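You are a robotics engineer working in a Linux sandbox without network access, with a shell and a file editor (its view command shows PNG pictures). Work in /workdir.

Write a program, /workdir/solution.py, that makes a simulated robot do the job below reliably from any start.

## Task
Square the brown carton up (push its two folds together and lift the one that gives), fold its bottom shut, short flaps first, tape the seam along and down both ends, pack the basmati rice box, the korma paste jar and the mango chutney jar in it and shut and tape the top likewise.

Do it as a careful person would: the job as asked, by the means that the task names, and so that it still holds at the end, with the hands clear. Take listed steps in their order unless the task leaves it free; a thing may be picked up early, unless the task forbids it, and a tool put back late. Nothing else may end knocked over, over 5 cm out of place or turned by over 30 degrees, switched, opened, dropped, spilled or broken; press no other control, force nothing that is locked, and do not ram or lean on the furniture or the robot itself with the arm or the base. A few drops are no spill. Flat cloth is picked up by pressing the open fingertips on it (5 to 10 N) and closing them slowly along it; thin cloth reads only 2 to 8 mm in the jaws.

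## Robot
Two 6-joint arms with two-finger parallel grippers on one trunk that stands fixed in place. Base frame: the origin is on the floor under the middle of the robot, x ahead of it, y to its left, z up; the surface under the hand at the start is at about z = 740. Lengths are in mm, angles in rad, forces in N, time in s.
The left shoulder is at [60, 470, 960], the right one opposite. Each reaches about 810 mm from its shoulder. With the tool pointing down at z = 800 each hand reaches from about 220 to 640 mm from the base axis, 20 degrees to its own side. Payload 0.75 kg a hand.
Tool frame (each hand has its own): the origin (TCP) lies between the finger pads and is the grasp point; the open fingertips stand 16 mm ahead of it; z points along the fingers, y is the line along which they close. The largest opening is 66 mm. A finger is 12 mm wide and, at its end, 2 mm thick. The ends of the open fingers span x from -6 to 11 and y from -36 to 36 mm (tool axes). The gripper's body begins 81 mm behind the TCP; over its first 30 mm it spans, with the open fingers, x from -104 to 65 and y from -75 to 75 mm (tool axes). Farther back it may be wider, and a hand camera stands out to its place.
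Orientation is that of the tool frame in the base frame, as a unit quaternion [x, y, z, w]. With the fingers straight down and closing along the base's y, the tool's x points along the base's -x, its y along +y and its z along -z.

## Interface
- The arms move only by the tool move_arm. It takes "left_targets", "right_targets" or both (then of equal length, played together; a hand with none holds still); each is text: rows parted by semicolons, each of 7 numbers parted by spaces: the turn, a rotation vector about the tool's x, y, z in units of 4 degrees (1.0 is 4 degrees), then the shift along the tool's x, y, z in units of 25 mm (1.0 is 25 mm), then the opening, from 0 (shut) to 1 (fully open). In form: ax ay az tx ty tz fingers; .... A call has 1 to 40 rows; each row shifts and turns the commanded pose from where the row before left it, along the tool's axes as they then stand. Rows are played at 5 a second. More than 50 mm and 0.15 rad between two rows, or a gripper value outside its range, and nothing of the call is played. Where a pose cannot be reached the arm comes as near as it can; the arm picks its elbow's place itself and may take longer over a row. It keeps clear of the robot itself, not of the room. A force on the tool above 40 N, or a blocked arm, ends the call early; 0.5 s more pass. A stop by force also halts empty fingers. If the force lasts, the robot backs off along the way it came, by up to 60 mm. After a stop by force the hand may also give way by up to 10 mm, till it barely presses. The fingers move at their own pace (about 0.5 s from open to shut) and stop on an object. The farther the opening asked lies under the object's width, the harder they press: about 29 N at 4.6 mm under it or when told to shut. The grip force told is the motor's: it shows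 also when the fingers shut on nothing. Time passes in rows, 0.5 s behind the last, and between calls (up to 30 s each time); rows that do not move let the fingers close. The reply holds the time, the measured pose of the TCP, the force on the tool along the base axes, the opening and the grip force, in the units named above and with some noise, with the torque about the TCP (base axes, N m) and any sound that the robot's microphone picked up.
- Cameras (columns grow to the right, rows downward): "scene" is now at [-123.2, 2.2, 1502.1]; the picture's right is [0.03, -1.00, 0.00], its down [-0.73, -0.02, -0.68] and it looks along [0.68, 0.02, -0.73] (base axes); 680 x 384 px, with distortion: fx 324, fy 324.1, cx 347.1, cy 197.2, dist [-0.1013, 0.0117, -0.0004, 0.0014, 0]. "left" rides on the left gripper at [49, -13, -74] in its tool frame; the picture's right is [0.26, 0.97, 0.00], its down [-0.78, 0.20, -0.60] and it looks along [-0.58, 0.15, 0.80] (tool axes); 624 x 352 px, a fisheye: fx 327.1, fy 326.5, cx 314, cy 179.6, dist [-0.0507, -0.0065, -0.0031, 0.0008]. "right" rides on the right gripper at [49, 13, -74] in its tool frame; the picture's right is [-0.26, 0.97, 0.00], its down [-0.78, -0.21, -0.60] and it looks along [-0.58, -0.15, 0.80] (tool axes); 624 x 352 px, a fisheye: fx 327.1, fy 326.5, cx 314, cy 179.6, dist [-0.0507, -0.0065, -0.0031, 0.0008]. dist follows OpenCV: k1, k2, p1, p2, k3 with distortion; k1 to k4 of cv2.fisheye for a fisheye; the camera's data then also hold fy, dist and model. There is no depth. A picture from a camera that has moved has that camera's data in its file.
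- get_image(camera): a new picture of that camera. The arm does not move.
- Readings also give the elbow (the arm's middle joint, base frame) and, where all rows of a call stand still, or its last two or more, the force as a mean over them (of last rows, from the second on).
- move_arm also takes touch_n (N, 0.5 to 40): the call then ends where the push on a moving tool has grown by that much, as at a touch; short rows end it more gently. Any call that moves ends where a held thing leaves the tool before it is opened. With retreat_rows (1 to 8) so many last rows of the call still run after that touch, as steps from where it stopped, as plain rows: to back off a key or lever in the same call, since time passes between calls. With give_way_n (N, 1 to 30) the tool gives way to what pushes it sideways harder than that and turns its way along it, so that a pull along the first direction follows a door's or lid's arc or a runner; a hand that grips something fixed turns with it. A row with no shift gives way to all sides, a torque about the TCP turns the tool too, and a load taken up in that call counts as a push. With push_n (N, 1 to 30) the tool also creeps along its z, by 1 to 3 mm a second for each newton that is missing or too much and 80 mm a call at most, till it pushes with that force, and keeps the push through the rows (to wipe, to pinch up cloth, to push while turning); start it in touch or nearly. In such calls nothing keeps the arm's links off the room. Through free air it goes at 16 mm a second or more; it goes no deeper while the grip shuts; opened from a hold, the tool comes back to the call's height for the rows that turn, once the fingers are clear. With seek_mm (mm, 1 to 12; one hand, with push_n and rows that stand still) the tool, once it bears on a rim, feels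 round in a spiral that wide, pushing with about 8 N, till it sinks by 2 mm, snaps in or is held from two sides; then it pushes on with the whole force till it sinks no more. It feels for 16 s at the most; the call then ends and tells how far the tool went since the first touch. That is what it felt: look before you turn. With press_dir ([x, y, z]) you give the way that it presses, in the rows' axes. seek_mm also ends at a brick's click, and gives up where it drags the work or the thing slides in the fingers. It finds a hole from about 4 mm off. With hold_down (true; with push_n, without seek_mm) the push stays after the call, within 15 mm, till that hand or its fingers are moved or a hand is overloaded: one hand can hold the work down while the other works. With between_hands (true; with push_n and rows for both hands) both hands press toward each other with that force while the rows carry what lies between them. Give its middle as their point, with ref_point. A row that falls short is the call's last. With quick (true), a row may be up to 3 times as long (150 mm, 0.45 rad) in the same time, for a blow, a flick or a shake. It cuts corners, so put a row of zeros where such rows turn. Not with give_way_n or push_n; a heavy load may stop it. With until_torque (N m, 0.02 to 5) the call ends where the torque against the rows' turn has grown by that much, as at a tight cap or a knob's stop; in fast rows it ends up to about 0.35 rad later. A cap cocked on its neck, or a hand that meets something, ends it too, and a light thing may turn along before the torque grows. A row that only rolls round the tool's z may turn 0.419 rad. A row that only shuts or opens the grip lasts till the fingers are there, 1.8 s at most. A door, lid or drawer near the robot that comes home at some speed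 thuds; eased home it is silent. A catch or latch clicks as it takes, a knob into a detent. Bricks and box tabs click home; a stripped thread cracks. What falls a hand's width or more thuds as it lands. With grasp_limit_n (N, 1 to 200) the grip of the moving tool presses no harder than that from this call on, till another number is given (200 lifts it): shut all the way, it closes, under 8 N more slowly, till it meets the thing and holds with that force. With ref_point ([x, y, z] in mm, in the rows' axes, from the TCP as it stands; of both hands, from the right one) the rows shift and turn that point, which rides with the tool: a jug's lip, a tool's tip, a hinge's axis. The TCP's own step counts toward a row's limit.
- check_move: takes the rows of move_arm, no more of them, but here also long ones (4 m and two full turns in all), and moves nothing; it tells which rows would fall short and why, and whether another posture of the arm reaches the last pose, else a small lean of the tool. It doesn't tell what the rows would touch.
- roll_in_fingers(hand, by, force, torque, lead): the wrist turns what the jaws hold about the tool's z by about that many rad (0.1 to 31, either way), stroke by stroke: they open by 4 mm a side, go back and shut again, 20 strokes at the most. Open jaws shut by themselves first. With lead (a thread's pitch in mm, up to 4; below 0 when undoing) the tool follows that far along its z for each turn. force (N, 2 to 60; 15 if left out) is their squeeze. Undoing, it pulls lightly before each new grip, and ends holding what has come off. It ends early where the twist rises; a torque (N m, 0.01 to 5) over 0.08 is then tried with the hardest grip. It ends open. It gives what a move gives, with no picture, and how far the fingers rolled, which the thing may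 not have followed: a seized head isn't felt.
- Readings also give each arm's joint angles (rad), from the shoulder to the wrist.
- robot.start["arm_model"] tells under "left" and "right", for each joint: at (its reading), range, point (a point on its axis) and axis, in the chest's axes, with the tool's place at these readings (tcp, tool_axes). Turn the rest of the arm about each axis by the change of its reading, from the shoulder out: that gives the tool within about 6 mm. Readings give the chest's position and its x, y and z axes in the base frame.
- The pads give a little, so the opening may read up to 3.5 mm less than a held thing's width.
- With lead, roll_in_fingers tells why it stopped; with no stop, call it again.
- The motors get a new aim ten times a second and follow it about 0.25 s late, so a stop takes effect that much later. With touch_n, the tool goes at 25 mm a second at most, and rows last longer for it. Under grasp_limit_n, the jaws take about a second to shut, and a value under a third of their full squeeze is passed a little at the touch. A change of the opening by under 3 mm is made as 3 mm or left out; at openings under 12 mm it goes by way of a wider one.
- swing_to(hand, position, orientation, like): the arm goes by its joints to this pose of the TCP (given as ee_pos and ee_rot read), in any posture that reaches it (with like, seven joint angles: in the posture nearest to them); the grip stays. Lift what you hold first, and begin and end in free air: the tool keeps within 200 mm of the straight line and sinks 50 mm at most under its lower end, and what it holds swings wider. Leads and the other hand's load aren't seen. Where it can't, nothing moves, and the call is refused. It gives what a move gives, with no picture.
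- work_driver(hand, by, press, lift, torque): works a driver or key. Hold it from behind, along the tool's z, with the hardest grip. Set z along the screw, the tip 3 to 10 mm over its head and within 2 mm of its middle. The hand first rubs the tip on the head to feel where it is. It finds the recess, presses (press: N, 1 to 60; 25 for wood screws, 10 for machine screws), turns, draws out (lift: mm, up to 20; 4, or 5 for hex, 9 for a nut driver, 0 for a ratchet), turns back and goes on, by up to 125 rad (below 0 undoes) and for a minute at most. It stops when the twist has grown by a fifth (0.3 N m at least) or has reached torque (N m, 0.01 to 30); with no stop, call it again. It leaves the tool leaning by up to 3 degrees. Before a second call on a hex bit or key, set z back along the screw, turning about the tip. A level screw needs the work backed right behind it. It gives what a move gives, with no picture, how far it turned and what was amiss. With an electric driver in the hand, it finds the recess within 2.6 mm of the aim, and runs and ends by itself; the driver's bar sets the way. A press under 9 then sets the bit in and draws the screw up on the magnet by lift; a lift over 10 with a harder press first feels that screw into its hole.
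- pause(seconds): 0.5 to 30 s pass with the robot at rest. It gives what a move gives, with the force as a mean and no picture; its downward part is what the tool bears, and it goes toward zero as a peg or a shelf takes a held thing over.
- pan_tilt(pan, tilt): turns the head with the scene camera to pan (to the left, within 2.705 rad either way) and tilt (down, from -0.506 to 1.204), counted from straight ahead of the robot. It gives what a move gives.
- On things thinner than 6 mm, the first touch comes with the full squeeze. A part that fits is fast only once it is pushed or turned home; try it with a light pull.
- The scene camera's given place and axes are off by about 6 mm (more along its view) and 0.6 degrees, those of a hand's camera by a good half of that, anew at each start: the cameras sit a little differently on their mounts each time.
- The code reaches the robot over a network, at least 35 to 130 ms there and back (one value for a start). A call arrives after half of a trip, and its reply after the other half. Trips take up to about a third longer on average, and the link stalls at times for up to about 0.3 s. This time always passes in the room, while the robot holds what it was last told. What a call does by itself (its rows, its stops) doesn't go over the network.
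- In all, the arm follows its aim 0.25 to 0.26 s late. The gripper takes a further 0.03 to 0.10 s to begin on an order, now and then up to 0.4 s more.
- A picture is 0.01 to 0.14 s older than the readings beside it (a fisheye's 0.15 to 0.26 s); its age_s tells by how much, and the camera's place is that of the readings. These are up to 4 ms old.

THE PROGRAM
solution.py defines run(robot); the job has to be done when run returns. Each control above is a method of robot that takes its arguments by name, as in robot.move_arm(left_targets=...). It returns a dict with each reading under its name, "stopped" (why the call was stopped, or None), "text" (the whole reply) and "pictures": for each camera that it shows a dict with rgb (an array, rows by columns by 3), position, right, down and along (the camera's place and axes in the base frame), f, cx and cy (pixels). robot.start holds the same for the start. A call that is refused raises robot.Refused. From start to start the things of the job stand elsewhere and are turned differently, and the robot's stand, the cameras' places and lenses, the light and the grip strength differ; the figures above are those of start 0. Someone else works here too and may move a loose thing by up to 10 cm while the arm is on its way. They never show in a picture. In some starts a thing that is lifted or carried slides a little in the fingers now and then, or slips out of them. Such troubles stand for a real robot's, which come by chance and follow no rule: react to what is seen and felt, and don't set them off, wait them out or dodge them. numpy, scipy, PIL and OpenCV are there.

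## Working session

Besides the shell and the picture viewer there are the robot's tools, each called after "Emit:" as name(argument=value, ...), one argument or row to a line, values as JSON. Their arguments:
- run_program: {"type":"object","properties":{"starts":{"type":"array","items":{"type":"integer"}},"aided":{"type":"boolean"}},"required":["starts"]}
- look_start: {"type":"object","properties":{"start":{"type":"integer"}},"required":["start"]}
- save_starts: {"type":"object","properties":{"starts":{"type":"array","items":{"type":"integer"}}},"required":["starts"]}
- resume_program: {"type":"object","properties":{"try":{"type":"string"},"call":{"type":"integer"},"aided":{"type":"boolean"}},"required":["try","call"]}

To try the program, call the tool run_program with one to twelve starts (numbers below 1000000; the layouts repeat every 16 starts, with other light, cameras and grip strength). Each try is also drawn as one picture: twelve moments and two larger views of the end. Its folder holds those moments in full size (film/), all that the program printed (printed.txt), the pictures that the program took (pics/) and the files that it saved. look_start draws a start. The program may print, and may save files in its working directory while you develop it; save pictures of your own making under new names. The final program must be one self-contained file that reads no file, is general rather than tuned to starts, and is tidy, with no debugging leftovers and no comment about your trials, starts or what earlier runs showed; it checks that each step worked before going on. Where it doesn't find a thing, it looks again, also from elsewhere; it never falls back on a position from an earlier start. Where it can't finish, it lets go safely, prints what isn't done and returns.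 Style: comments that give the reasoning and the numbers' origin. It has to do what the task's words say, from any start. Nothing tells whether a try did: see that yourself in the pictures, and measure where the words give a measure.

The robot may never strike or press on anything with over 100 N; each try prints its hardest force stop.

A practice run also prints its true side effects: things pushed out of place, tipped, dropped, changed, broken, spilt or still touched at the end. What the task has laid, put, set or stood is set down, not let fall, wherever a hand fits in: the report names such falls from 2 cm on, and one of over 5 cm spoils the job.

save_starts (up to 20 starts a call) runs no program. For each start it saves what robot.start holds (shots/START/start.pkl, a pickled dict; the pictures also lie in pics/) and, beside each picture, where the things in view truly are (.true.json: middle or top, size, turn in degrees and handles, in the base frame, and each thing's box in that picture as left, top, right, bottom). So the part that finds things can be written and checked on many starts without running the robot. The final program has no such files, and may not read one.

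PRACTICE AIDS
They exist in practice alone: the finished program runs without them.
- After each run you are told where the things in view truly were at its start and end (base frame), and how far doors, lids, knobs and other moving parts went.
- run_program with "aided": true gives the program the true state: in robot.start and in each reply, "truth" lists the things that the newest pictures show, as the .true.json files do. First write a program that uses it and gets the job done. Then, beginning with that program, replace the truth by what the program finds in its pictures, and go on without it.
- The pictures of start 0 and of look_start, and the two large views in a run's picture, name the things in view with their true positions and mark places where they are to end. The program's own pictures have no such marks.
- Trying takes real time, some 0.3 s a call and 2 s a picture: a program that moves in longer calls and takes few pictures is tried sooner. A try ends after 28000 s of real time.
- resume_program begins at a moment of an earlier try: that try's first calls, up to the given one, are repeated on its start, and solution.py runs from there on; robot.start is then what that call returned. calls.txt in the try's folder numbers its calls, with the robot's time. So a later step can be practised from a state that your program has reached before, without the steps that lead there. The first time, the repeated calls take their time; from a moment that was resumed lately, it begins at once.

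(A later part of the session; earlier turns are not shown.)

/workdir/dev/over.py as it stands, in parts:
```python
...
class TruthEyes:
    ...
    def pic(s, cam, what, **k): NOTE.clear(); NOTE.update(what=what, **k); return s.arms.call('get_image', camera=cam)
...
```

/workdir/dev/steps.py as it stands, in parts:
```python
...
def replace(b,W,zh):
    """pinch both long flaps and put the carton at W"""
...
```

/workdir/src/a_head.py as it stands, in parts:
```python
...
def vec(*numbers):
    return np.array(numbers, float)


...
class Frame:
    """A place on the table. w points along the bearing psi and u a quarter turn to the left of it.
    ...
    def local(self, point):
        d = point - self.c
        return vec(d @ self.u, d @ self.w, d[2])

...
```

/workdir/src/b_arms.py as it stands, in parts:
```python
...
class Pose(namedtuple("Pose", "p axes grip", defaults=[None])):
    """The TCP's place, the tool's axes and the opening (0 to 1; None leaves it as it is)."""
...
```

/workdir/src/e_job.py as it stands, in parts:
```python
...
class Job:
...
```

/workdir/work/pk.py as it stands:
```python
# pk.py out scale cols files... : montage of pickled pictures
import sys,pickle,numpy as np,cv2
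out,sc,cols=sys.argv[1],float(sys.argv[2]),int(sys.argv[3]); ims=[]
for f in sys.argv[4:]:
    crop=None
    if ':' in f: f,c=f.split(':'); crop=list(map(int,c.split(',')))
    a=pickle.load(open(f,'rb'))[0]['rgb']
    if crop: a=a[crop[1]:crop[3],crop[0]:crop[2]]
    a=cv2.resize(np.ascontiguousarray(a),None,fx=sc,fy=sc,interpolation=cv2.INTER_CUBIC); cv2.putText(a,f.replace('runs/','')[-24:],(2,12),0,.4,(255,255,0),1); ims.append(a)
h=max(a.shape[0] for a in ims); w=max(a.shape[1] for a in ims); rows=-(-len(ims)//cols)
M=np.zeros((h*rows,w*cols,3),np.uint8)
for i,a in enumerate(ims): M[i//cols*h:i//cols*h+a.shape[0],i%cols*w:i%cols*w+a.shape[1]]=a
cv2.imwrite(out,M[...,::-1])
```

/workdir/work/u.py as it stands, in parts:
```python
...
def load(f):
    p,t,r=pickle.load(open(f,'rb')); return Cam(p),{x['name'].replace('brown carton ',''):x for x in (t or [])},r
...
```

View /workdir/work/a.png

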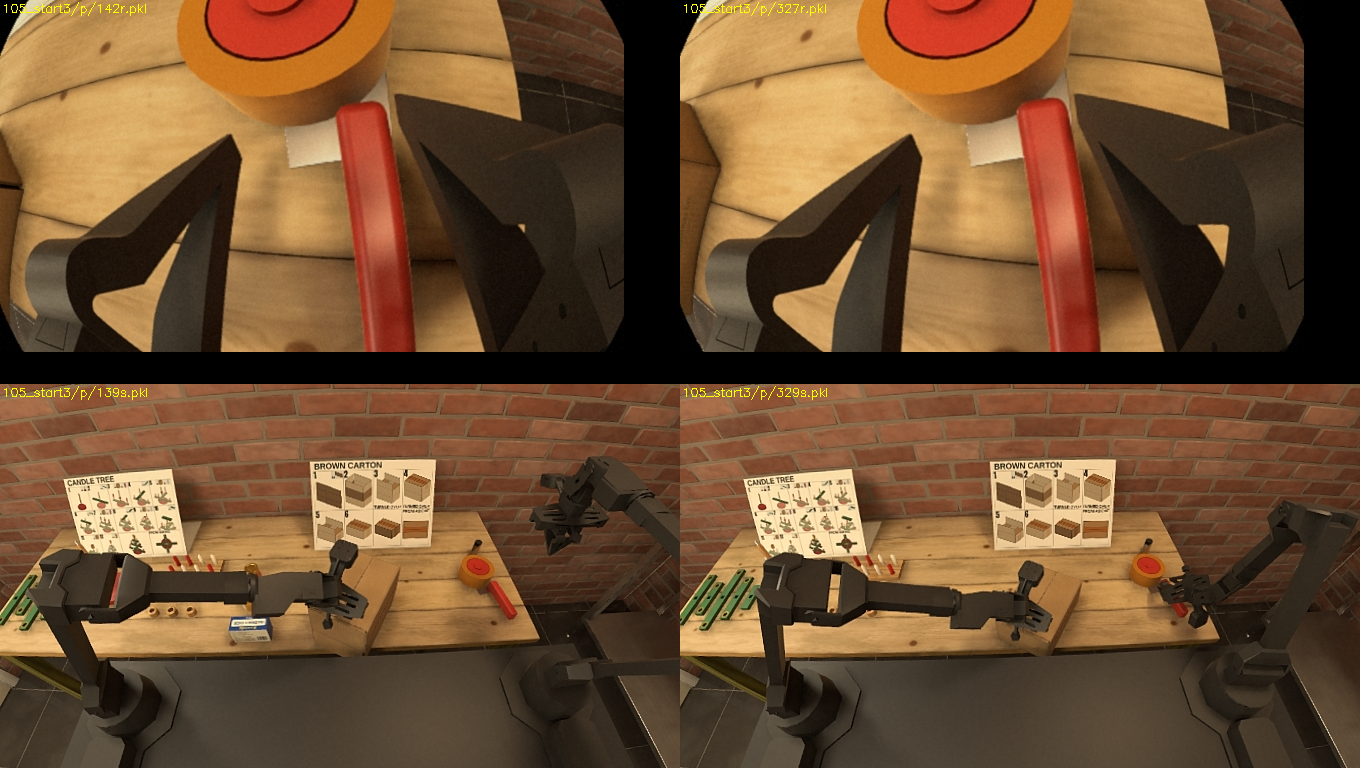

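```bash
cd /workdir && for s in 8 4 0 6; do echo "#### $s"; ./sl $s 3 4 105 | cut -c1-150; done
```

```text
#### 8
== 3 open_up @96 t=146 real 218
 [97] l [348 138 897] e[1 1 -3] F[-1 1 4] | r [310 -405 899] e[-2 -1 -1] F[2 0 5] w15.9 | (418,-83) -0 lw=2
 [98] l [417 55 779] e[-1 1 -5] F[0 1 3] | r [417 -377 788] e[-1 -1 -1] F[1 -1 4] w15.9 | (418,-83) -0 lw=2
 [99] lying [418.2 -83.2] psi -0.2 sh 2 flaps [0 0 0 0 0 0 0 0] tilt 0 z 742 
 [100] l [417 55 766] e[-1 2 -4] F[0 -1 3] | r [416 -376 771] e[-2 0 0] F[2 0 4] w15.9 | (418,-83) -0 lw=2
 [101] l [417 56 762] e[-1 2 -4] F[1 0 3] | r [416 -376 767] e[-2 0 0] F[2 -1 3] w15.9 | (418,-83) -0 lw=2
 [102] l [415 56 756] e[-3 3 -6] F[-4 3 5] | r [415 -376 760] e[-3 0 -3] F[-1 0 4] w15.9 | (418,-83) -0 lw=2
 [103] l [415 56 754] e[-3 3 -4] F[-8 9 10] | r [416 -376 758] e[-2 0 0] F[-6 -1 12] w15.9 | (418,-83) -0 lw=2
 [104] r [414 -358 758] e[-4 -3 -4] F[0 -1 3] w15.9 | (418,-83) -0 lw=2
 [105] r [412 -338 759] e[-6 -3 -4] F[-6 -3 4] w15.9 | (419,-66) -1 lw=2
 [106] r [418 -336 758] e[-1 -19 -4] F[-7 -10 4] w14.8 | (422,-64) -0 lw=2
 [107] l [419 59 754] e[21 20 0] F[5 8 12] | r [419 -334 757] e[9 -27 -5] F[6 -15 5] w14.5 | (423,-62) -0 t1 lw=2
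 [108] l [418 58 754] e[33 32 -3] F[2 17 16] | r [420 -333 778] e[16 -49 -14] F[8 -21 -5] w12.8 | (424,-62) -0 t2 lw=2
 [109] l [418 59 754] e[18 19 -4] F[-3 10 8] | r [417 -309 838] e[8 -28 -10] F[0 -13 0] w14.8 | (423,-62) -0 t1 lw=36
 [110] l [417 61 754] e[5 8 -3] F[-4 6 8] | r [413 -222 899] e[0 -7 -8] F[-8 -6 0] w15.7 | (419,-62) -2 t1 lw=78
 [111] l [410 99 753] e[-8 -4 -15] F[7 -8 -5] | r [416 -352 854] e[-2 1 -11] F[9 2 -5] w15.9 | (423,-114) -1 t1 lw=38
 [112] l [341 181 930] e[0 -1 -10] F[8 -4 -3] | r [315 -386 936] e[1 1 -4] F[8 1 -2] w15.9 | (322,-175) -1 t13 
 [113] l [299 469 1051] e[-42 287 111] F[2 0 -4] | 
 [114] r [299 -470 1052] e[-14 -82 112] F[0 -1 -7] w15.9 | 
 [115] lying [310.1 -334.5] psi -3.8 sh 35 flaps [0 0 0 0 0 0 0 0] tilt 37 z 823 
== 4 stand_up @115 t=182 real 278
 >>[116] stopped in row 12 (right hand): the arm was blocked (arm near the robot's body); the commanded pose is now the measured one
 [116] r [142 -447 1010] e[-27 1 35] F[-2 -4 -5] w65.8 | (393,-303) -29 t10 
<run_path>.Setback: stopped in row 12 (right hand): the arm was blocked (arm near the robot's body); the commanded pose is now the measured one
#### 4
== 3 open_up @65 t=94 real 139
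 [66] l [342 132 900] e[-1 1 0] F[1 0 4] | r [305 -411 901] e[-1 -1 1] F[0 0 4] w16.0 | (413,-90) 0 lw=2
 [67] l [411 48 781] e[-2 2 -3] F[2 -1 4] | r [412 -384 786] e[-1 -1 -3] F[-1 0 3] w16.0 | (413,-90) -0 lw=2
 [68] lying [412.9 -90. ] psi -0.0 sh 2 flaps [0 0 0 0 0 0 0 0] tilt 0 z 742 
 [69] l [409 50 761] e[-4 3 -7] F[-4 4 5] | r [412 -384 772] e[-1 -1 -1] F[1 -1 4] w16.0 | (413,-90) -0 lw=2
 [70] l [409 50 758] e[-4 3 -6] F[-2 2 4] | r [411 -384 768] e[-1 -1 -1] F[2 0 4] w16.0 | (413,-90) -0 lw=2
 [71] l [409 50 757] e[-4 3 -2] F[-7 8 12] | r [411 -384 764] e[-2 0 -1] F[1 -1 3] w16.0 | (413,-90) -0 lw=2
 [72] r [410 -384 760] e[-3 -1 -1] F[-1 0 4] w16.0 | (413,-90) -0 lw=2
 [73] r [412 -384 759] e[-1 0 2] F[-8 0 18] w16.0 | (413,-90) -0 lw=2
 [74] r [408 -364 758] e[-5 -3 -5] F[-4 -1 4] w16.0 | (413,-89) -0 lw=2
 [75] r [408 -347 759] e[-5 -5 -4] F[-5 -3 3] w15.8 | (414,-72) -1 lw=2
 [76] r [411 -343 758] e[-1 -18 -5] F[-5 -9 4] w14.8 | (417,-69) -1 lw=2
 [77] l [416 53 757] e[23 19 0] F[4 10 13] | r [414 -342 758] e[8 -28 -5] F[3 -14 4] w14.1 | (420,-69) -1 lw=2
 >>[78] stopped in row 9 (left hand): the force on the tool passed its limit at 40 N (the readings are from after the stop); the commanded pose is now
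 [78] l [417 54 757] e[37 32 -2] F[2 -1 0] | r [415 -342 780] e[15 -49 -13] F[0 -2 2] w15.8 | (421,-68) -1 t2 lw=5
<run_path>.Setback: stopped in row 9 (left hand): the force on the tool passed its limit at 40 N (the readings are from after the stop); the commanded
#### 0
== 3 open_up @85 t=130 real 190
 [86] l [343 137 898] e[-1 1 -2] F[2 0 3] | r [308 -406 900] e[0 0 0] F[1 0 4] w16.0 | (415,-91) 1 lw=2
 [87] l [414 53 780] e[-1 2 -4] F[2 -1 4] | r [413 -380 789] e[-2 -2 0] F[1 0 4] w16.0 | (414,-91) 1 lw=2
 [88] lying [414.4 -90.7] psi 0.6 sh 2 flaps [0 0 0 0 0 0 0 0] tilt 0 z 742 
 [89] l [413 54 764] e[-2 3 -5] F[0 0 4] | r [413 -380 769] e[-2 -2 -1] F[0 0 3] w16.0 | (414,-91) 1 lw=2
 [90] l [412 54 760] e[-3 3 -5] F[-1 2 5] | r [412 -379 764] e[-3 -1 -2] F[-3 -2 3] w16.0 | (414,-91) 1 lw=2
 [91] l [412 55 755] e[-3 4 -6] F[-3 4 5] | r [412 -379 762] e[-3 -1 0] F[-5 -2 8] w16.0 | (414,-91) 1 lw=2
 [92] l [411 55 752] e[-4 3 -5] F[-3 4 4] | r [412 -380 761] e[-3 -2 3] F[-10 -4 22] w15.1 | (414,-91) 1 lw=2
 [93] l [412 55 751] e[-3 3 -2] F[-4 4 8] | (414,-91) 1 lw=2
 [94] r [413 -379 761] e[-2 -22 -4] F[-5 -14 15] w17.0 | (414,-91) 1 lw=2
 [95] r [409 -358 761] e[-6 0 -6] F[-2 -1 1] w16.0 | (415,-86) 0 lw=2
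 [96] r [408 -338 762] e[-6 -2 -5] F[-5 -2 2] w16.0 | (417,-66) -1 lw=2
 [97] r [414 -333 762] e[-1 -17 -5] F[-6 -9 4] w14.9 | (419,-62) -0 lw=2
 [98] l [414 56 751] e[19 19 0] F[0 13 16] | r [415 -333 761] e[8 -29 -6] F[6 -16 6] w14.3 | (420,-61) 0 lw=2
 [99] l [415 56 751] e[33 31 -2] F[-1 21 17] | r [415 -331 782] e[13 -49 -14] F[4 -24 -6] w12.4 | (421,-61) -0 lw=10
 [100] l [414 57 751] e[17 18 -4] F[-4 12 8] | r [413 -306 843] e[7 -28 -11] F[-1 -13 0] w14.3 | (420,-60) 0 lw=35
 [101] l [414 57 751] e[4 7 -2] F[-5 8 8] | r [408 -219 906] e[-2 -7 -6] F[-8 -6 1] w15.8 | (419,-61) -0 t1 lw=78
 [102] l [407 100 752] e[-8 -1 -14] F[6 -6 -7] | r [413 -349 858] e[-2 2 -11] F[9 1 -4] w16.0 | (419,-60) -0 lw=25
 [103] l [337 181 929] e[-2 1 -11] F[8 -5 -1] | r [311 -384 934] e[0 1 -6] F[7 0 -2] w16.0 | (420,-61) -1 lw=25
 [104] l [299 468 1052] e[-40 288 112] F[2 -1 -4] | 
 [105] r [299 -469 1052] e[-11 -83 112] F[1 0 -4] w16.0 | 
 [107] lying [418.9 -60.9] psi -0.3 sh 25 flaps [0 0 0 0 0 0 0 0] tilt 1 z 742 
== 4 stand_up @107 t=168 real 249
 [108] r [286 -198 950] e[1 -2 -2] F[0 0 5] w65.9 | (419,-61) -0 lw=25
 [109] r [285 -199 841] e[0 -3 -1] F[1 2 4] w65.9 | (419,-61) -0 lw=25
 [110] r [311 -198 813] e[0 -2 -2] F[0 -2 5] w65.9 | (419,-61) -0 lw=25
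 [111] r [324 -202 848] e[-2 -6 -9] F[-2 1 -1] w5.0 | (433,-60) 3 t3 bbf=-4 ftf=2 lw=29
 [112] r [382 -121 1020] e[-2 -3 -10] F[-9 -9 -5] w2.3 | (345,-61) 1 t4 lw=33
 [113] r [387 -118 1007] e[3 -1 3] F[5 6 17] w2.3 | (346,-54) 1 t1 bbf=2 lw=31
 [114] r [388 -119 1006] e[4 -1 7] F[6 4 19] w2.3 | (347,-54) 1 t1 bbf=2 lw=31
 [115] r [388 -119 1006] e[3 -1 11] F[5 5 20] w2.5 | (347,-54) 1 t1 bbf=2 lw=31
 [116] r [389 -119 1006] e[5 -1 15] F[6 4 25] w2.5 | (347,-54) 1 t1 bbf=2 lw=31
 [117] r [390 -119 1006] e[6 -1 19] F[6 3 27] w2.5 | (348,-54) 1 t1 bbf=2 lw=31
 [118] r [392 -119 1005] e[7 -1 21] F[7 4 31] w2.5 | (349,-54) 1 t2 bbf=2 lw=31
 [119] r [392 -119 1004] e[8 -1 24] F[7 6 34] w2.5 | (350,-54) 1 t1 bbf=2 lw=31
 [120] r [394 -119 1002] e[9 -1 27] F[7 4 37] w2.5 | (355,-54) 0 t2 bbf=5 btf=4 lw=31 rbf=-3 rtf=-2
 [121] r [396 -119 1002] e[12 -1 30] F[8 6 37] w2.3 | (359,-54) 0 t2 bbf=8 btf=8 lw=31 rbf=-5 rtf=-5
 >>[122] stopped in row 2 (right hand): the force on the tool passed its limit at 40 N (the readings are from after the stop); the commanded pose is n
 [122] r [397 -119 1001] e[13 -1 34] F[0 0 3] w2.5 | (358,-54) 1 t2 bbf=7 btf=6 lw=31 rbf=-4 rtf=-3
<run_path>.Setback: stopped in row 2 (right hand): the force on the tool passed its limit at 40 N (the readings are from after the stop); the commande
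#### 6
== 3 open_up @78 t=121 real 176
 [79] l [354 132 895] e[1 2 -5] F[1 -1 5] | r [306 -408 902] e[-3 2 2] F[2 0 5] w15.9 | (422,-91) -1 lw=2
 [80] l [422 48 780] e[-3 2 -4] F[2 -1 3] | r [412 -384 787] e[-3 0 -2] F[2 0 3] w15.9 | (422,-91) -1 lw=2
 [81] lying [421.7 -91. ] psi -1.4 sh 2 flaps [0 0 0 0 0 0 0 0] tilt 0 z 742 
 [82] l [420 49 762] e[-5 4 -7] F[-4 3 3] | r [411 -384 770] e[-5 0 -2] F[-3 0 3] w15.9 | (422,-91) -1 lw=2
 [83] l [420 49 758] e[-5 4 -7] F[-3 2 4] | r [410 -384 765] e[-5 0 -3] F[-2 0 4] w15.9 | (422,-91) -1 lw=2
 [84] l [420 49 754] e[-5 4 -7] F[-4 2 4] | r [410 -384 763] e[-5 0 -1] F[-9 -2 14] w15.6 | (422,-91) -1 lw=2
 [85] l [420 50 752] e[-5 4 -5] F[-1 1 3] | (422,-91) -1 lw=2
 [86] l [419 50 749] e[-5 4 -4] F[-6 7 9] | (422,-91) -1 lw=2
 [87] l [420 49 749] e[-5 4 0] F[-11 12 16] | (422,-91) -1 lw=2
 [88] r [411 -384 763] e[-5 -21 -4] F[-10 -15 17] w16.7 | (422,-91) -1 lw=2
 [89] r [409 -363 764] e[-7 -1 -5] F[-5 -1 2] w15.9 | (423,-86) -2 lw=2
 [90] r [411 -348 765] e[-5 -7 -4] F[-8 -5 5] w15.7 | (424,-71) -2 lw=2
 [91] r [415 -347 765] e[-2 -21 -4] F[-8 -10 8] w14.8 | (425,-70) -1 lw=2
 [92] l [426 49 749] e[22 20 0] F[2 10 15] | r [416 -348 763] e[7 -30 -6] F[5 -15 4] w14.4 | (428,-71) -2 lw=2
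 [93] l [426 49 749] e[36 33 -2] F[-1 20 16] | r [415 -345 785] e[11 -49 -14] F[5 -24 -5] w12.8 | (428,-71) -2 lw=10
 [94] l [425 50 749] e[19 19 -4] F[-1 10 8] | r [412 -320 843] e[4 -28 -12] F[-3 -13 1] w14.5 | (427,-70) -2 lw=35
 [95] l [424 51 749] e[6 8 -2] F[-7 9 9] | r [412 -233 906] e[-2 -7 -8] F[-8 -6 0] w15.8 | (427,-69) -2 t1 lw=77
 [96] l [416 92 749] e[-10 -3 -14] F[7 -8 -5] | r [415 -363 861] e[-1 1 -10] F[9 2 -4] w15.9 | (427,-69) -2 lw=25
 [97] l [347 174 928] e[-2 1 -12] F[8 -5 -2] | r [312 -396 937] e[1 0 -3] F[8 0 -1] w15.9 | (427,-69) -2 
 [98] l [299 469 1052] e[-50 296 112] F[1 0 -4] | 
 [99] r [299 -470 1052] e[-12 -74 112] F[0 -1 -6] w15.9 | 
 [101] lying [427.3 -69.2] psi -1.7 sh 25 flaps [0 0 0 0 0 0 0 0] tilt 0 z 742 
== 4 stand_up @101 t=160 real 238
 [102] r [291 -202 952] e[0 0 0] F[1 1 4] w66.0 | (427,-69) -2 lw=25
 [103] r [291 -203 841] e[0 -2 0] F[1 2 4] w66.0 | (427,-69) -2 lw=25
 [104] r [312 -204 811] e[-4 -2 -4] F[-2 -3 5] w66.0 | (427,-69) -2 lw=25
 [105] r [329 -208 846] e[-2 -6 -11] F[0 -1 0] w4.3 | (436,-53) -0 t20 bbf=-10 ftf=2 lw=2
 [106] r [382 -121 1021] e[-2 -3 -8] F[-9 -10 -6] w2.4 | (360,-64) 0 t5 bbf=-2 lw=21
 [107] r [385 -118 1002] e[1 0 0] F[2 1 6] w2.4 | (362,-58) -0 t3 lw=21
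 [108] r [386 -120 999] e[2 -2 0] F[4 2 8] w2.4 | (364,-58) -0 t1 bbf=2 ftf=2 lw=20
 [109] r [388 -120 997] e[4 -2 3] F[7 5 16] w2.4 | (365,-58) -0 bbf=3 ftf=2 lw=19 rbf=-2
 [110] r [388 -121 997] e[4 -3 7] F[5 5 19] w2.4 | (365,-58) -0 bbf=3 ftf=2 lw=19 rbf=-2
 [111] r [388 -121 987] e[0 0 -4] F[-1 0 3] w29.4 | (365,-58) -0 ftf=2 lw=19
 [112] r [315 -200 1032] e[2 1 -8] F[8 9 3] w29.4 | (365,-58) -0 lw=19
 [113] r [302 -469 1057] e[-11 -268 17] F[7 1 2] w29.4 | 
 [114] bottom up [365.3 -58.5] psi -0.1 sh 19 flaps [0 -1 0 1 -1 1 2 0] tilt 0 z 866 
```

```bash
cd /workdir && cat > dev/x_film.py <<'E'
_thr = Job.through
def through(self, offsets, *ways, **o):
    if len(ways) == 3 and o.get('step') == 12:
        for w in ways:
            _thr(self, offsets, w, **o); self.eyes.pic('right', 'film'); self.eyes.pic('scene', 'film')
    else:
        _thr(self, offsets, *ways, **o); self.eyes.pic('right', 'film'); self.eyes.pic('scene', 'film')
Job.through = through
E
ls runs/105_start8/state; ./bld last=3 from=105_start8@96 x=dev/x_film.py
```

```text
0.pkl
115.pkl
13.pkl
68.pkl
96.pkl
```

Emit:
resume_program(
  try="105_start8",
  call=96,
  aided=true,
)

```text
start 8: the program ran to its end; ended at 185 s after 35 calls; force stops 0; side effects: kit carton back bottom is still touched; picture: runs/106_start8/film.png
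truly, at the start (base frame, mm): basmati rice box middle [599.0, 126.0, 773.0], turned 9.0 degrees; brown carton inside top [396.0, -111.0, 818.0], turned -117.0 degrees; korma paste jar middle [477.0, 81.0, 773.0], turned 10.0 degrees; mango chutney jar middle [314.0, 87.0, 773.0], turned -32.0 degrees; lid middle [314.0, 87.0, 802.0], turned -32.0 degrees; brown carton back wall middle [367.0, -264.0, 751.0], turned to 178.0 degrees (shut 90.0, open 0.0); lid middle [477.0, 81.0, 802.0], turned 10.0 degrees; brown carton back bottom flap middle [288.0, -224.0, 751.0], turned to 0.0 degrees (shut 90.0, open 0.0); brown carton back top flap middle [446.0, -305.0, 751.0], turned to 0.0 degrees (shut 90.0, open 0.0); brown carton front bottom flap middle [357.0, -90.0, 742.0], turned to 0.0 degrees (shut 90.0, open 0.0); brown carton left wall middle [452.0, -100.0, 748.0], turned to 2.0 degrees (shut 90.0, open 0.0); brown carton left bottom flap middle [376.0, -61.0, 748.0], turned to 0.0 degrees (shut 90.0, open 0.0); brown carton front top flap middle [515.0, -172.0, 742.0], turned to 0.0 degrees (shut 90.0, open 0.0); brown carton left top flap middle [527.0, -139.0, 748.0], turned to 0.0 degrees (shut 90.0, open 0.0); gold star middle [445.0, 295.0, 777.0], turned -90.0 degrees; wooden bead middle [380.0, 356.0, 752.0], turned 90.0 degrees
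truly, at the end (base frame, mm): brown carton middle [355.0, -344.0, 822.0], turned -110.0 degrees; basmati rice box middle [318.0, 302.0, 773.0], turned -49.0 degrees; brown carton inside top [317.0, -285.0, 876.0], turned -110.0 degrees; korma paste jar middle [310.0, 210.0, 773.0], turned 8.0 degrees; mango chutney jar middle [492.0, 186.0, 773.0], turned -9.0 degrees; brown carton right wall middle [311.0, -442.0, 962.0], turned to 37.1 degrees (shut 90.0, open 0.0); brown carton right top flap middle [393.0, -464.0, 972.0], turned to -0.0 degrees (shut 90.0, open 0.0); brown carton back wall middle [329.0, -374.0, 969.0], turned to 142.9 degrees (shut 90.0, open 0.0); brown carton right bottom flap middle [230.0, -421.0, 952.0], turned to -0.0 degrees (shut 90.0, open 0.0); brown carton back top flap middle [414.0, -397.0, 979.0], turned to 0.0 degrees (shut 90.0, open 0.0); brown carton back bottom flap middle [243.0, -351.0, 958.0], turned to 0.0 degrees (shut 90.0, open 0.0); brown carton front top flap middle [440.0, -367.0, 832.0], turned to 0.2 degrees (shut 90.0, open 0.0); brown carton front bottom flap middle [270.0, -321.0, 811.0], turned to 0.3 degrees (shut 90.0, open 0.0); brown carton left wall middle [372.0, -276.0, 828.0], turned to 37.1 degrees (shut 90.0, open 0.0); wooden bead middle [380.0, 480.0, 752.0], turned 90.0 degrees; brown carton left top flap middle [454.0, -298.0, 838.0], turned to 0.0 degrees (shut 90.0, open 0.0)
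truly, parts that move: brown carton back wall turns from 90 (shut) to 0 (open) degrees: 178 at the start, 103.3 to 178 on the way, 142.9 at the end; brown carton back bottom flap turns from 90 (shut) to 0 (open) degrees: 0 at the start, 0 to 0 on the way, 0 at the end; brown carton back top flap turns from 90 (shut) to 0 (open) degrees: 0 at the start, 0 to 0 on the way, 0 at the end; brown carton front bottom flap turns from 90 (shut) to 0 (open) degrees: 0 at the start, 0 to 0.3 on the way, 0.3 at the end; brown carton left wall turns from 90 (shut) to 0 (open) degrees: 2 at the start, 2 to 76.7 on the way, 37.1 at the end; brown carton left bottom flap turns from 90 (shut) to 0 (open) degrees: 0 at the start, 0 to 0 on the way, 0 at the end; brown carton front top flap turns from 90 (shut) to 0 (open) degrees: 0 at the start, 0 to 0.2 on the way, 0.2 at the end; brown carton left top flap turns from 90 (shut) to 0 (open) degrees: 0 at the start, 0 to 0 on the way, 0 at the end
```

```bash
cd /workdir; ./sl 8 3 3 106 | cut -c1-150 | tail -14; ls runs/106_start8/p; cd runs/106_start8/p; f=$(ls *r.pkl | sed -n '3,7p'); cd /workdir; python3 work/pk.py work/a.png 0.75 3 $(for x in $f; do echo runs/106_start8/p/$x; done) runs/106_start8/p/$(ls runs/106_start8/p | grep s.pkl | tail -2 | head -1)
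```

```text
 [105] r [412 -340 759] e[-6 -3 -4] F[-6 -1 4] w15.9 | (420,-67) -1 lw=2
 [106] r [417 -336 758] e[-1 -18 -5] F[-7 -9 4] w15.1 | (421,-65) -0 lw=2
 [107] l [418 57 753] e[20 19 -1] F[4 8 12] | r [419 -336 757] e[9 -29 -6] F[6 -14 4] w14.5 | (423,-64) -0 lw=2
 [110] l [418 57 754] e[33 32 -3] F[1 19 18] | r [421 -333 779] e[16 -49 -14] F[6 -22 -4] w13.0 | (424,-64) 0 lw=10
 [113] l [417 59 754] e[17 19 -4] F[-4 11 8] | r [417 -309 839] e[8 -28 -10] F[0 -12 0] w14.8 | (422,-63) -0 lw=36
 [116] l [416 60 754] e[4 8 -3] F[-6 7 8] | r [412 -223 899] e[-1 -8 -8] F[-7 -6 0] w15.7 | (418,-63) -2 lw=77
 [119] l [416 60 754] e[2 6 -1] F[-7 8 11] | r [414 -268 878] e[-2 -2 -8] F[7 1 0] w15.9 | (419,-63) -1 lw=58
 [122] l [416 60 754] e[-2 3 -5] F[-7 5 6] | r [416 -310 852] e[-2 -1 -3] F[2 1 4] w15.9 | (425,-71) -2 t1 lw=38
 [125] l [410 101 754] e[-8 -1 -16] F[7 -6 -7] | r [415 -356 854] e[-3 -2 -11] F[10 2 -6] w15.9 | (424,-116) -2 t2 lw=38
 [128] l [342 182 932] e[1 1 -8] F[9 -5 -3] | r [315 -387 935] e[2 1 -5] F[8 2 -1] w15.9 | (327,-174) -2 t13 
 [129] l [299 469 1052] e[-42 288 112] F[2 -1 -6] | 
 [130] r [298 -470 1051] e[-15 -82 111] F[0 0 -6] w15.9 | 
 [131] lying [353.3 -344.6] psi -19.9 sh 37 flaps [0 0 0 0 0 0 0 0] tilt 39 z 823 
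== done @ 131 real 292
099.true
099s.pkl
108r.pkl
109s.pkl
111r.pkl
112s.pkl
114r.pkl
115s.pkl
117r.pkl
118s.pkl
120r.pkl
121s.pkl
123r.pkl
124s.pkl
126r.pkl
127s.pkl
131.true
131s.pkl
```

View /workdir/work/a.png

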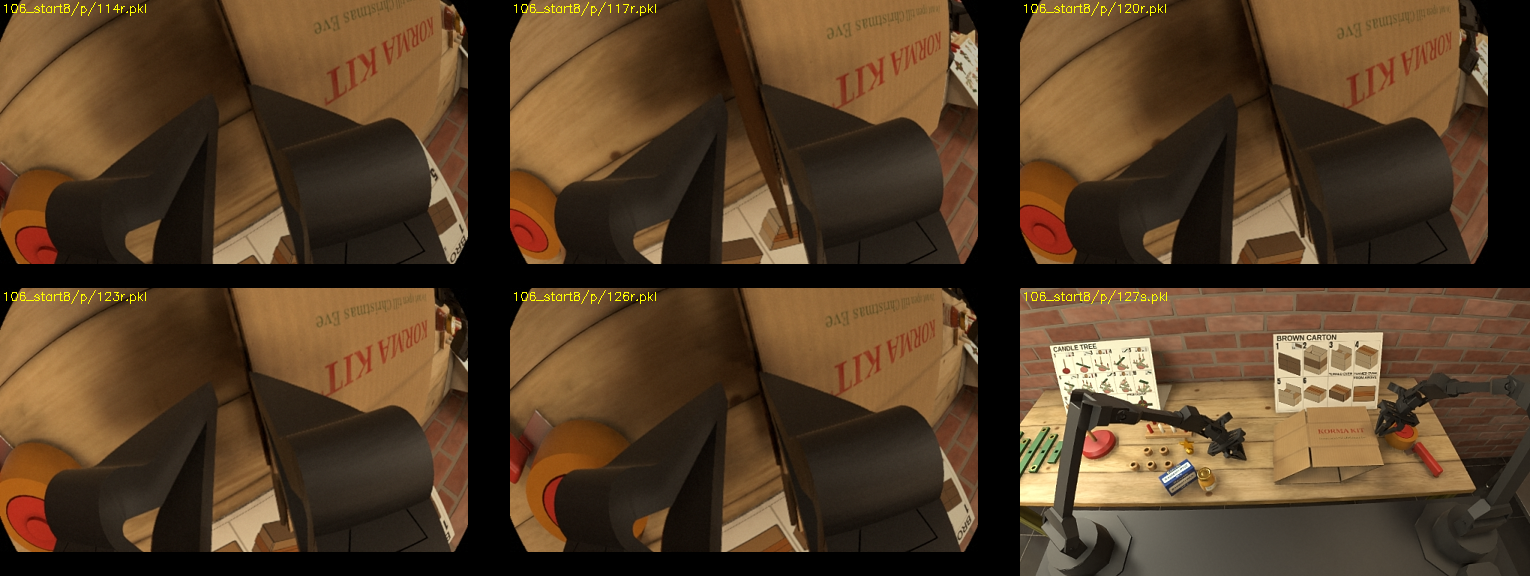

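```bash
cd /workdir && ls shots | tr '\n' ' '; ls runs | tail -22 | tr '\n' ' '; python3 - <<'E'
import pickle,glob,numpy as np,cv2
ims=[]
for s in range(16):
    try: d=pickle.load(open(f'/workdir/shots/{s}/start.pkl','rb'))
    except Exception as e: print(s,e); continue
    a=d['pictures']['scene']['rgb'][70:290,120:600].copy(); cv2.putText(a,str(s),(2,14),0,.5,(255,255,0),1); ims.append(a)
while len(ims)%3: ims.append(ims[0]*0)
cv2.imwrite('/workdir/work/a.png',np.vstack([np.hstack(ims[i:i+3]) for i in range(0,len(ims),3)])[...,::-1])
E
```

```text
0 1 10 11 12 13 14 15 2 3 4 5 6 7 8 9 097_start2 098_start2 099_start2 100_start2 101_start2 102_start2 103_start0 103_start1 103_start3 103_start4 103_start5 103_start6 103_start7 103_start8 104_start3 105_start0 105_start3 105_start4 105_start5 105_start6 105_start8 106_start8 
```

View /workdir/work/a.png

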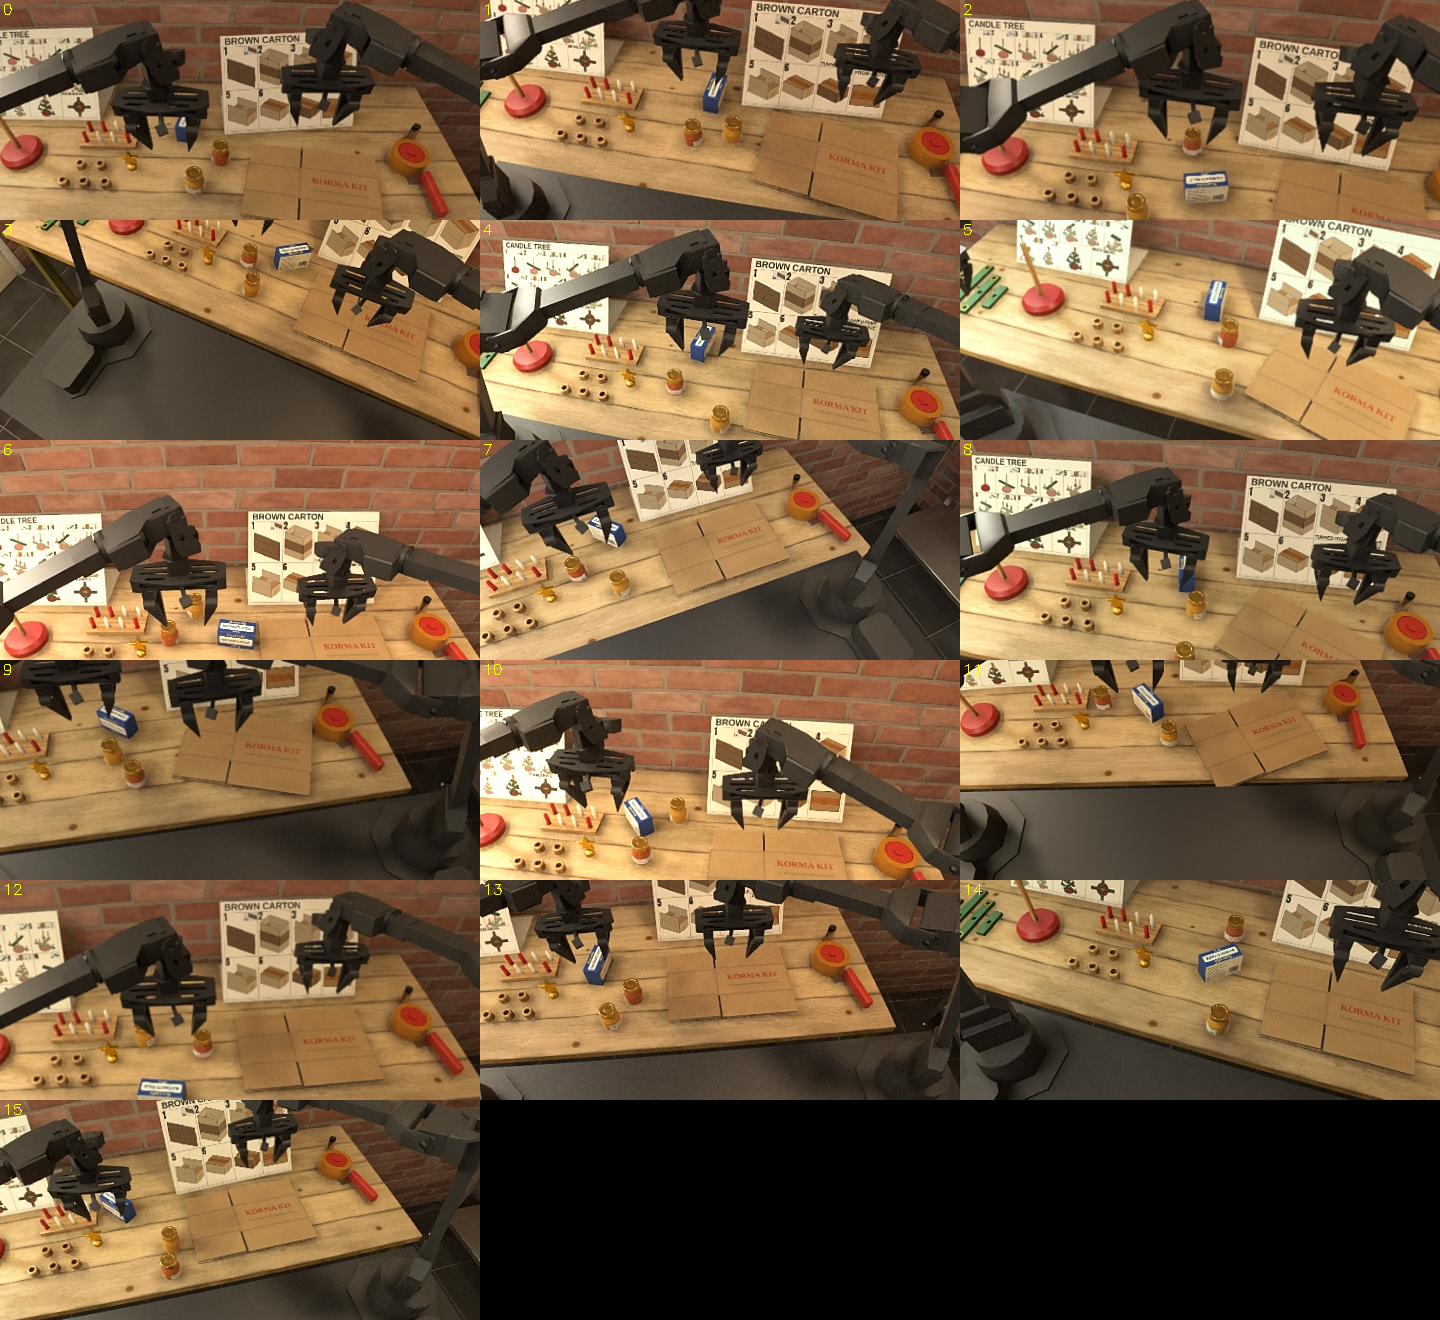

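```bash
cd /workdir && mkdir -p vis && cat > src/d_camera.py <<'E'

# ------------------------------------------------------------------------------------------------
# Pictures
# ------------------------------------------------------------------------------------------------

class View:
    """A picture with its camera's geometry. mend is a small turn of the camera, found by calibration."""

    def __init__(self, picture, mend=np.eye(3)):
        self.rgb = np.float32(picture["rgb"])
        self.eye = vec(*picture["position"])
        a, _, b = np.linalg.svd(np.column_stack([picture["right"], picture["down"], picture["along"]]))
        self.axes = a @ b @ mend
        self.focal, self.middle = vec(picture["f"], picture["fy"]), vec(picture["cx"], picture["cy"])
        self.dist, self.fisheye = vec(*picture["dist"]), picture["model"] == "fisheye"

    def pixels(self, points):
        x, y, z = np.moveaxis((points - self.eye) @ self.axes, -1, 0)
        k = self.dist
        if self.fisheye:
            r = np.hypot(x, y) + 1e-9
            t = np.arctan2(r, z)
            scale = t * np.polyval([*k[::-1], 1], t * t) / r
            return np.stack([x * scale, y * scale], -1) * self.focal + self.middle
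        x, y = x / z, y / z
        r2 = x * x + y * y
        scale = 1 + r2 * (k[0] + r2 * (k[1] + r2 * k[4]))
        return np.stack([x * scale + 2 * k[2] * x * y + k[3] * (r2 + 2 * x * x),
                         y * scale + k[2] * (r2 + 2 * y * y) + 2 * k[3] * x * y], -1) * self.focal + self.middle

    def rays(self, pixels):
        matrix = np.vstack([np.column_stack([np.diag(self.focal), self.middle]), Z])
        undistort = cv2.fisheye.undistortPoints if self.fisheye else cv2.undistortPoints
        flat = undistort(np.asarray(pixels, float).reshape(-1, 1, 2), matrix, self.dist).reshape(np.shape(pixels))
        return np.concatenate([flat, np.ones_like(flat[..., :1])], -1) @ self.axes.T

    def on_level(self, pixels, z):
        """Where the pixels' rays meet the level z."""
        rays = self.rays(pixels)
        return self.eye + rays * (z - self.eye[2]) / rays[..., 2:]

    def sample(self, image, points):
        """An image of the picture's size, read off where the points appear; 0 outside it."""
        return read_off(image, self.pixels(points))


def read_off(image, pixels):
    flat = np.float32(pixels).reshape(-1, 2)
    rows = np.pad(flat, ((0, -len(flat) % 1024), (0, 0))).reshape(-1, 1024, 2)
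    values = cv2.remap(np.float32(image), rows, None, cv2.INTER_LINEAR).reshape(-1, *image.shape[2:])
    return values[:len(flat)].reshape(*pixels.shape[:-1], *image.shape[2:])
E
cat > vis/lib.py <<'E'
import glob,pickle,sys,os,time
for f in sorted(glob.glob('/workdir/src/[a-d]*.py')): exec(compile(open(f).read(),f,'exec'))
np.set_printoptions(precision=1,suppress=True,linewidth=200)
def load(f): return pickle.load(open(f,'rb'))
def shots(what,pat='1*',cam='*'):
    for f in sorted(glob.glob(f'/workdir/runs/{pat}/p/*{cam}.pkl')):
        p,t,r,n=load(f)
        if n.get('what')==what: yield f,p,{x['name']:x for x in t or []},r,n
def tag(f): return f.split('/')[-3].replace('_start','s')+'/'+f.split('/')[-1][:-4]
def meas(r,h): return Pose(vec(*r[h+'_ee_pos']),Rotation.from_quat(r[h+'_ee_rot']).as_matrix())
def grid(ims,cols,out='/workdir/work/a.png'):
    h=max(a.shape[0] for a in ims); w=max(a.shape[1] for a in ims); rows=-(-len(ims)//cols); M=np.zeros((h*rows,w*cols,3),np.uint8)
    for i,a in enumerate(ims):
        a=np.clip(a,0,255); a=a if a.ndim==3 else np.dstack([a]*3)
        M[i//cols*h:i//cols*h+a.shape[0],i%cols*w:i%cols*w+a.shape[1]]=a
    cv2.imwrite(out,M[...,::-1])
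def label(a,t):
    a=np.ascontiguousarray(np.clip(a,0,255).astype(np.uint8)); cv2.putText(a,t,(2,11),0,.4,(0,255,255),1); return a
E
cat > vis/t1.py <<'E'
exec(open('/workdir/vis/lib.py').read())
ims=[]
for f,p,T,r,n in shots('gun hover','[01][09]*'):
    v=View(p); g=T['red tape gun']; F=Frame(g['centre'],g['yaw'])
    w,u=np.mgrid[120:-160:-1,90:-90:-1]; P=F.c+u[...,None]*F.u+w[...,None]*F.w+782*Z
    a=v.sample(v.rgb,P); a[::20,:,2]=255; a[:,10::20,2]=255; a[120,:]=255; a[:,90]=255
    ims.append(label(cv2.resize(a,None,fx=2,fy=2),tag(f))); print(tag(f),g['size'],F.local(meas(r,'right').p),r['right_width'])
grid(ims[:4],4)
E
python3 vis/t1.py
```

```text
Traceback (most recent call last):
  File "/workdir/vis/t1.py", line 3, in <module>
    for f,p,T,r,n in shots('gun hover','[01][09]*'):
                     ~~~~~^^^^^^^^^^^^^^^^^^^^^^^^^
  File "<string>", line 7, in shots
ValueError: not enough values to unpack (expected 4, got 3)
```

View /workdir/work/a.png

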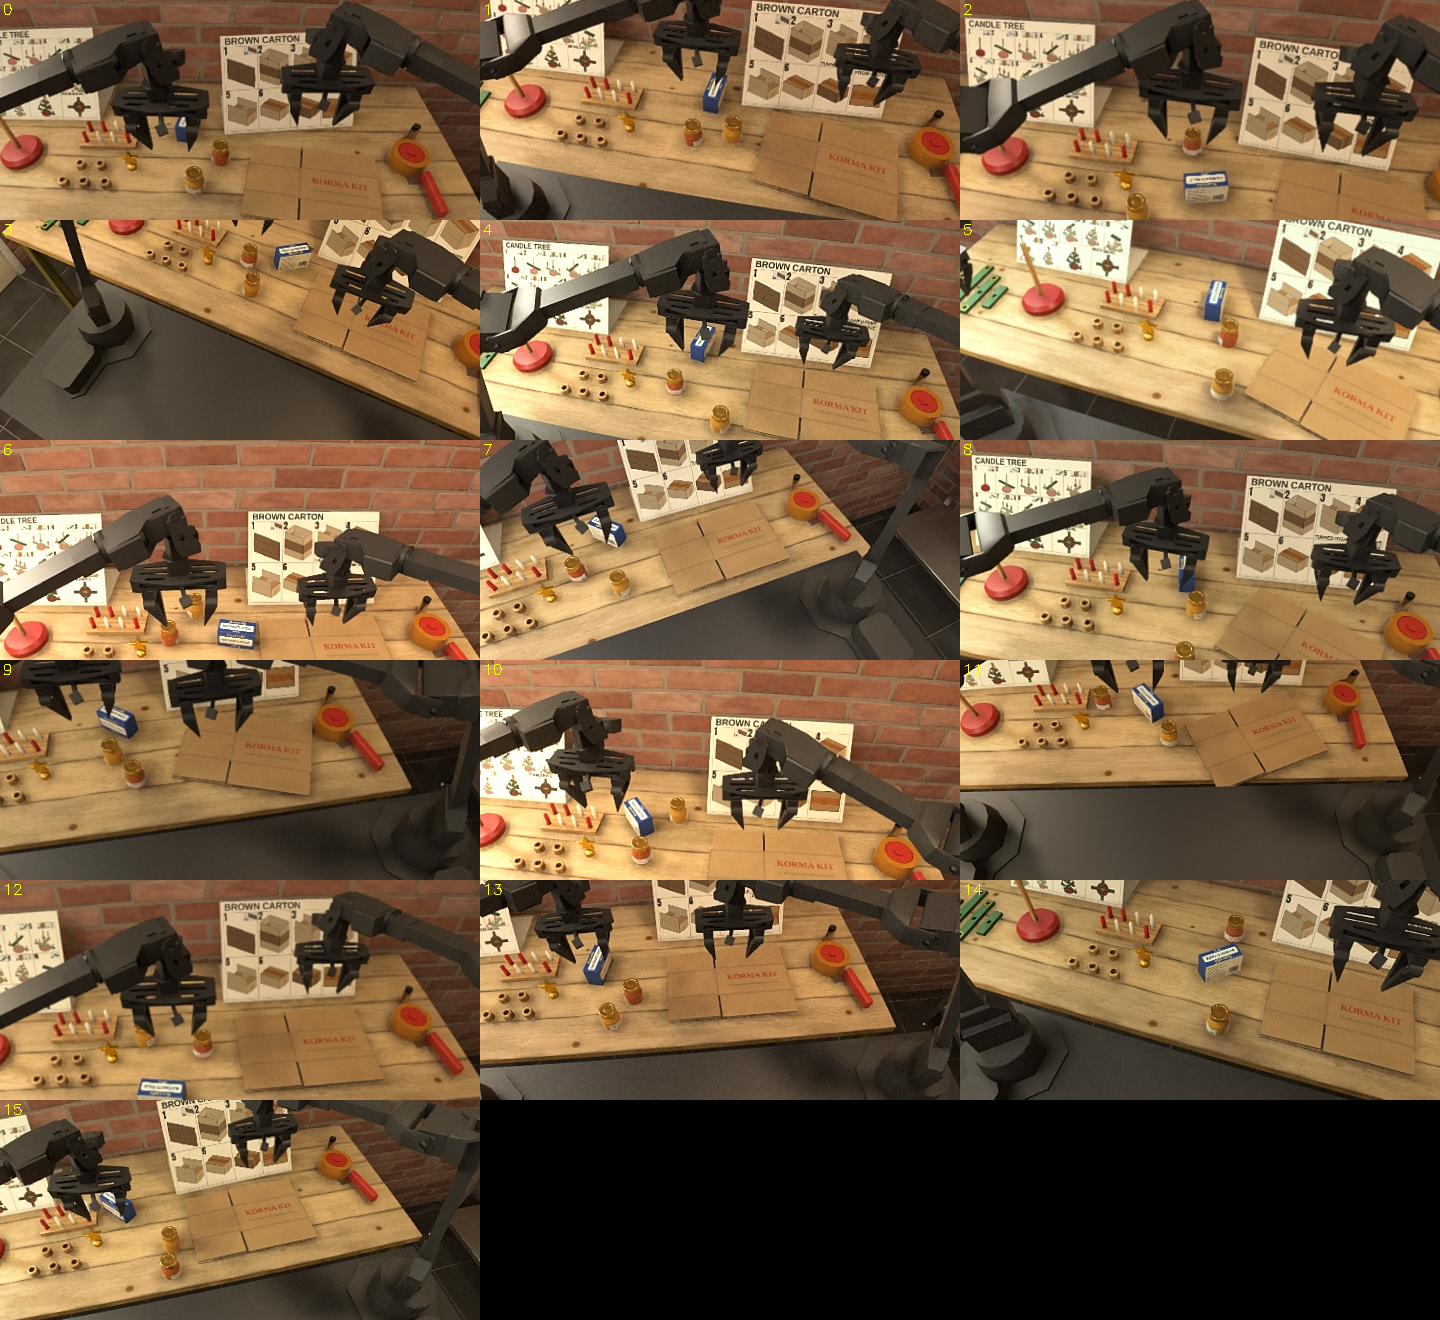

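```bash
cd /workdir && sed -i 's/        p,t,r,n=load(f)/        d=load(f)\n        if len(d)<4: continue\n        p,t,r,n=d/' vis/lib.py && python3 vis/t1.py
```

```text
105s3/142r [307.0, 125.0, 58.0] [-12.9 -46.2 827.5] 52.6
105s3/327r [307.0, 125.0, 58.0] [-12.8 -47.8 827.5] 52.5
```

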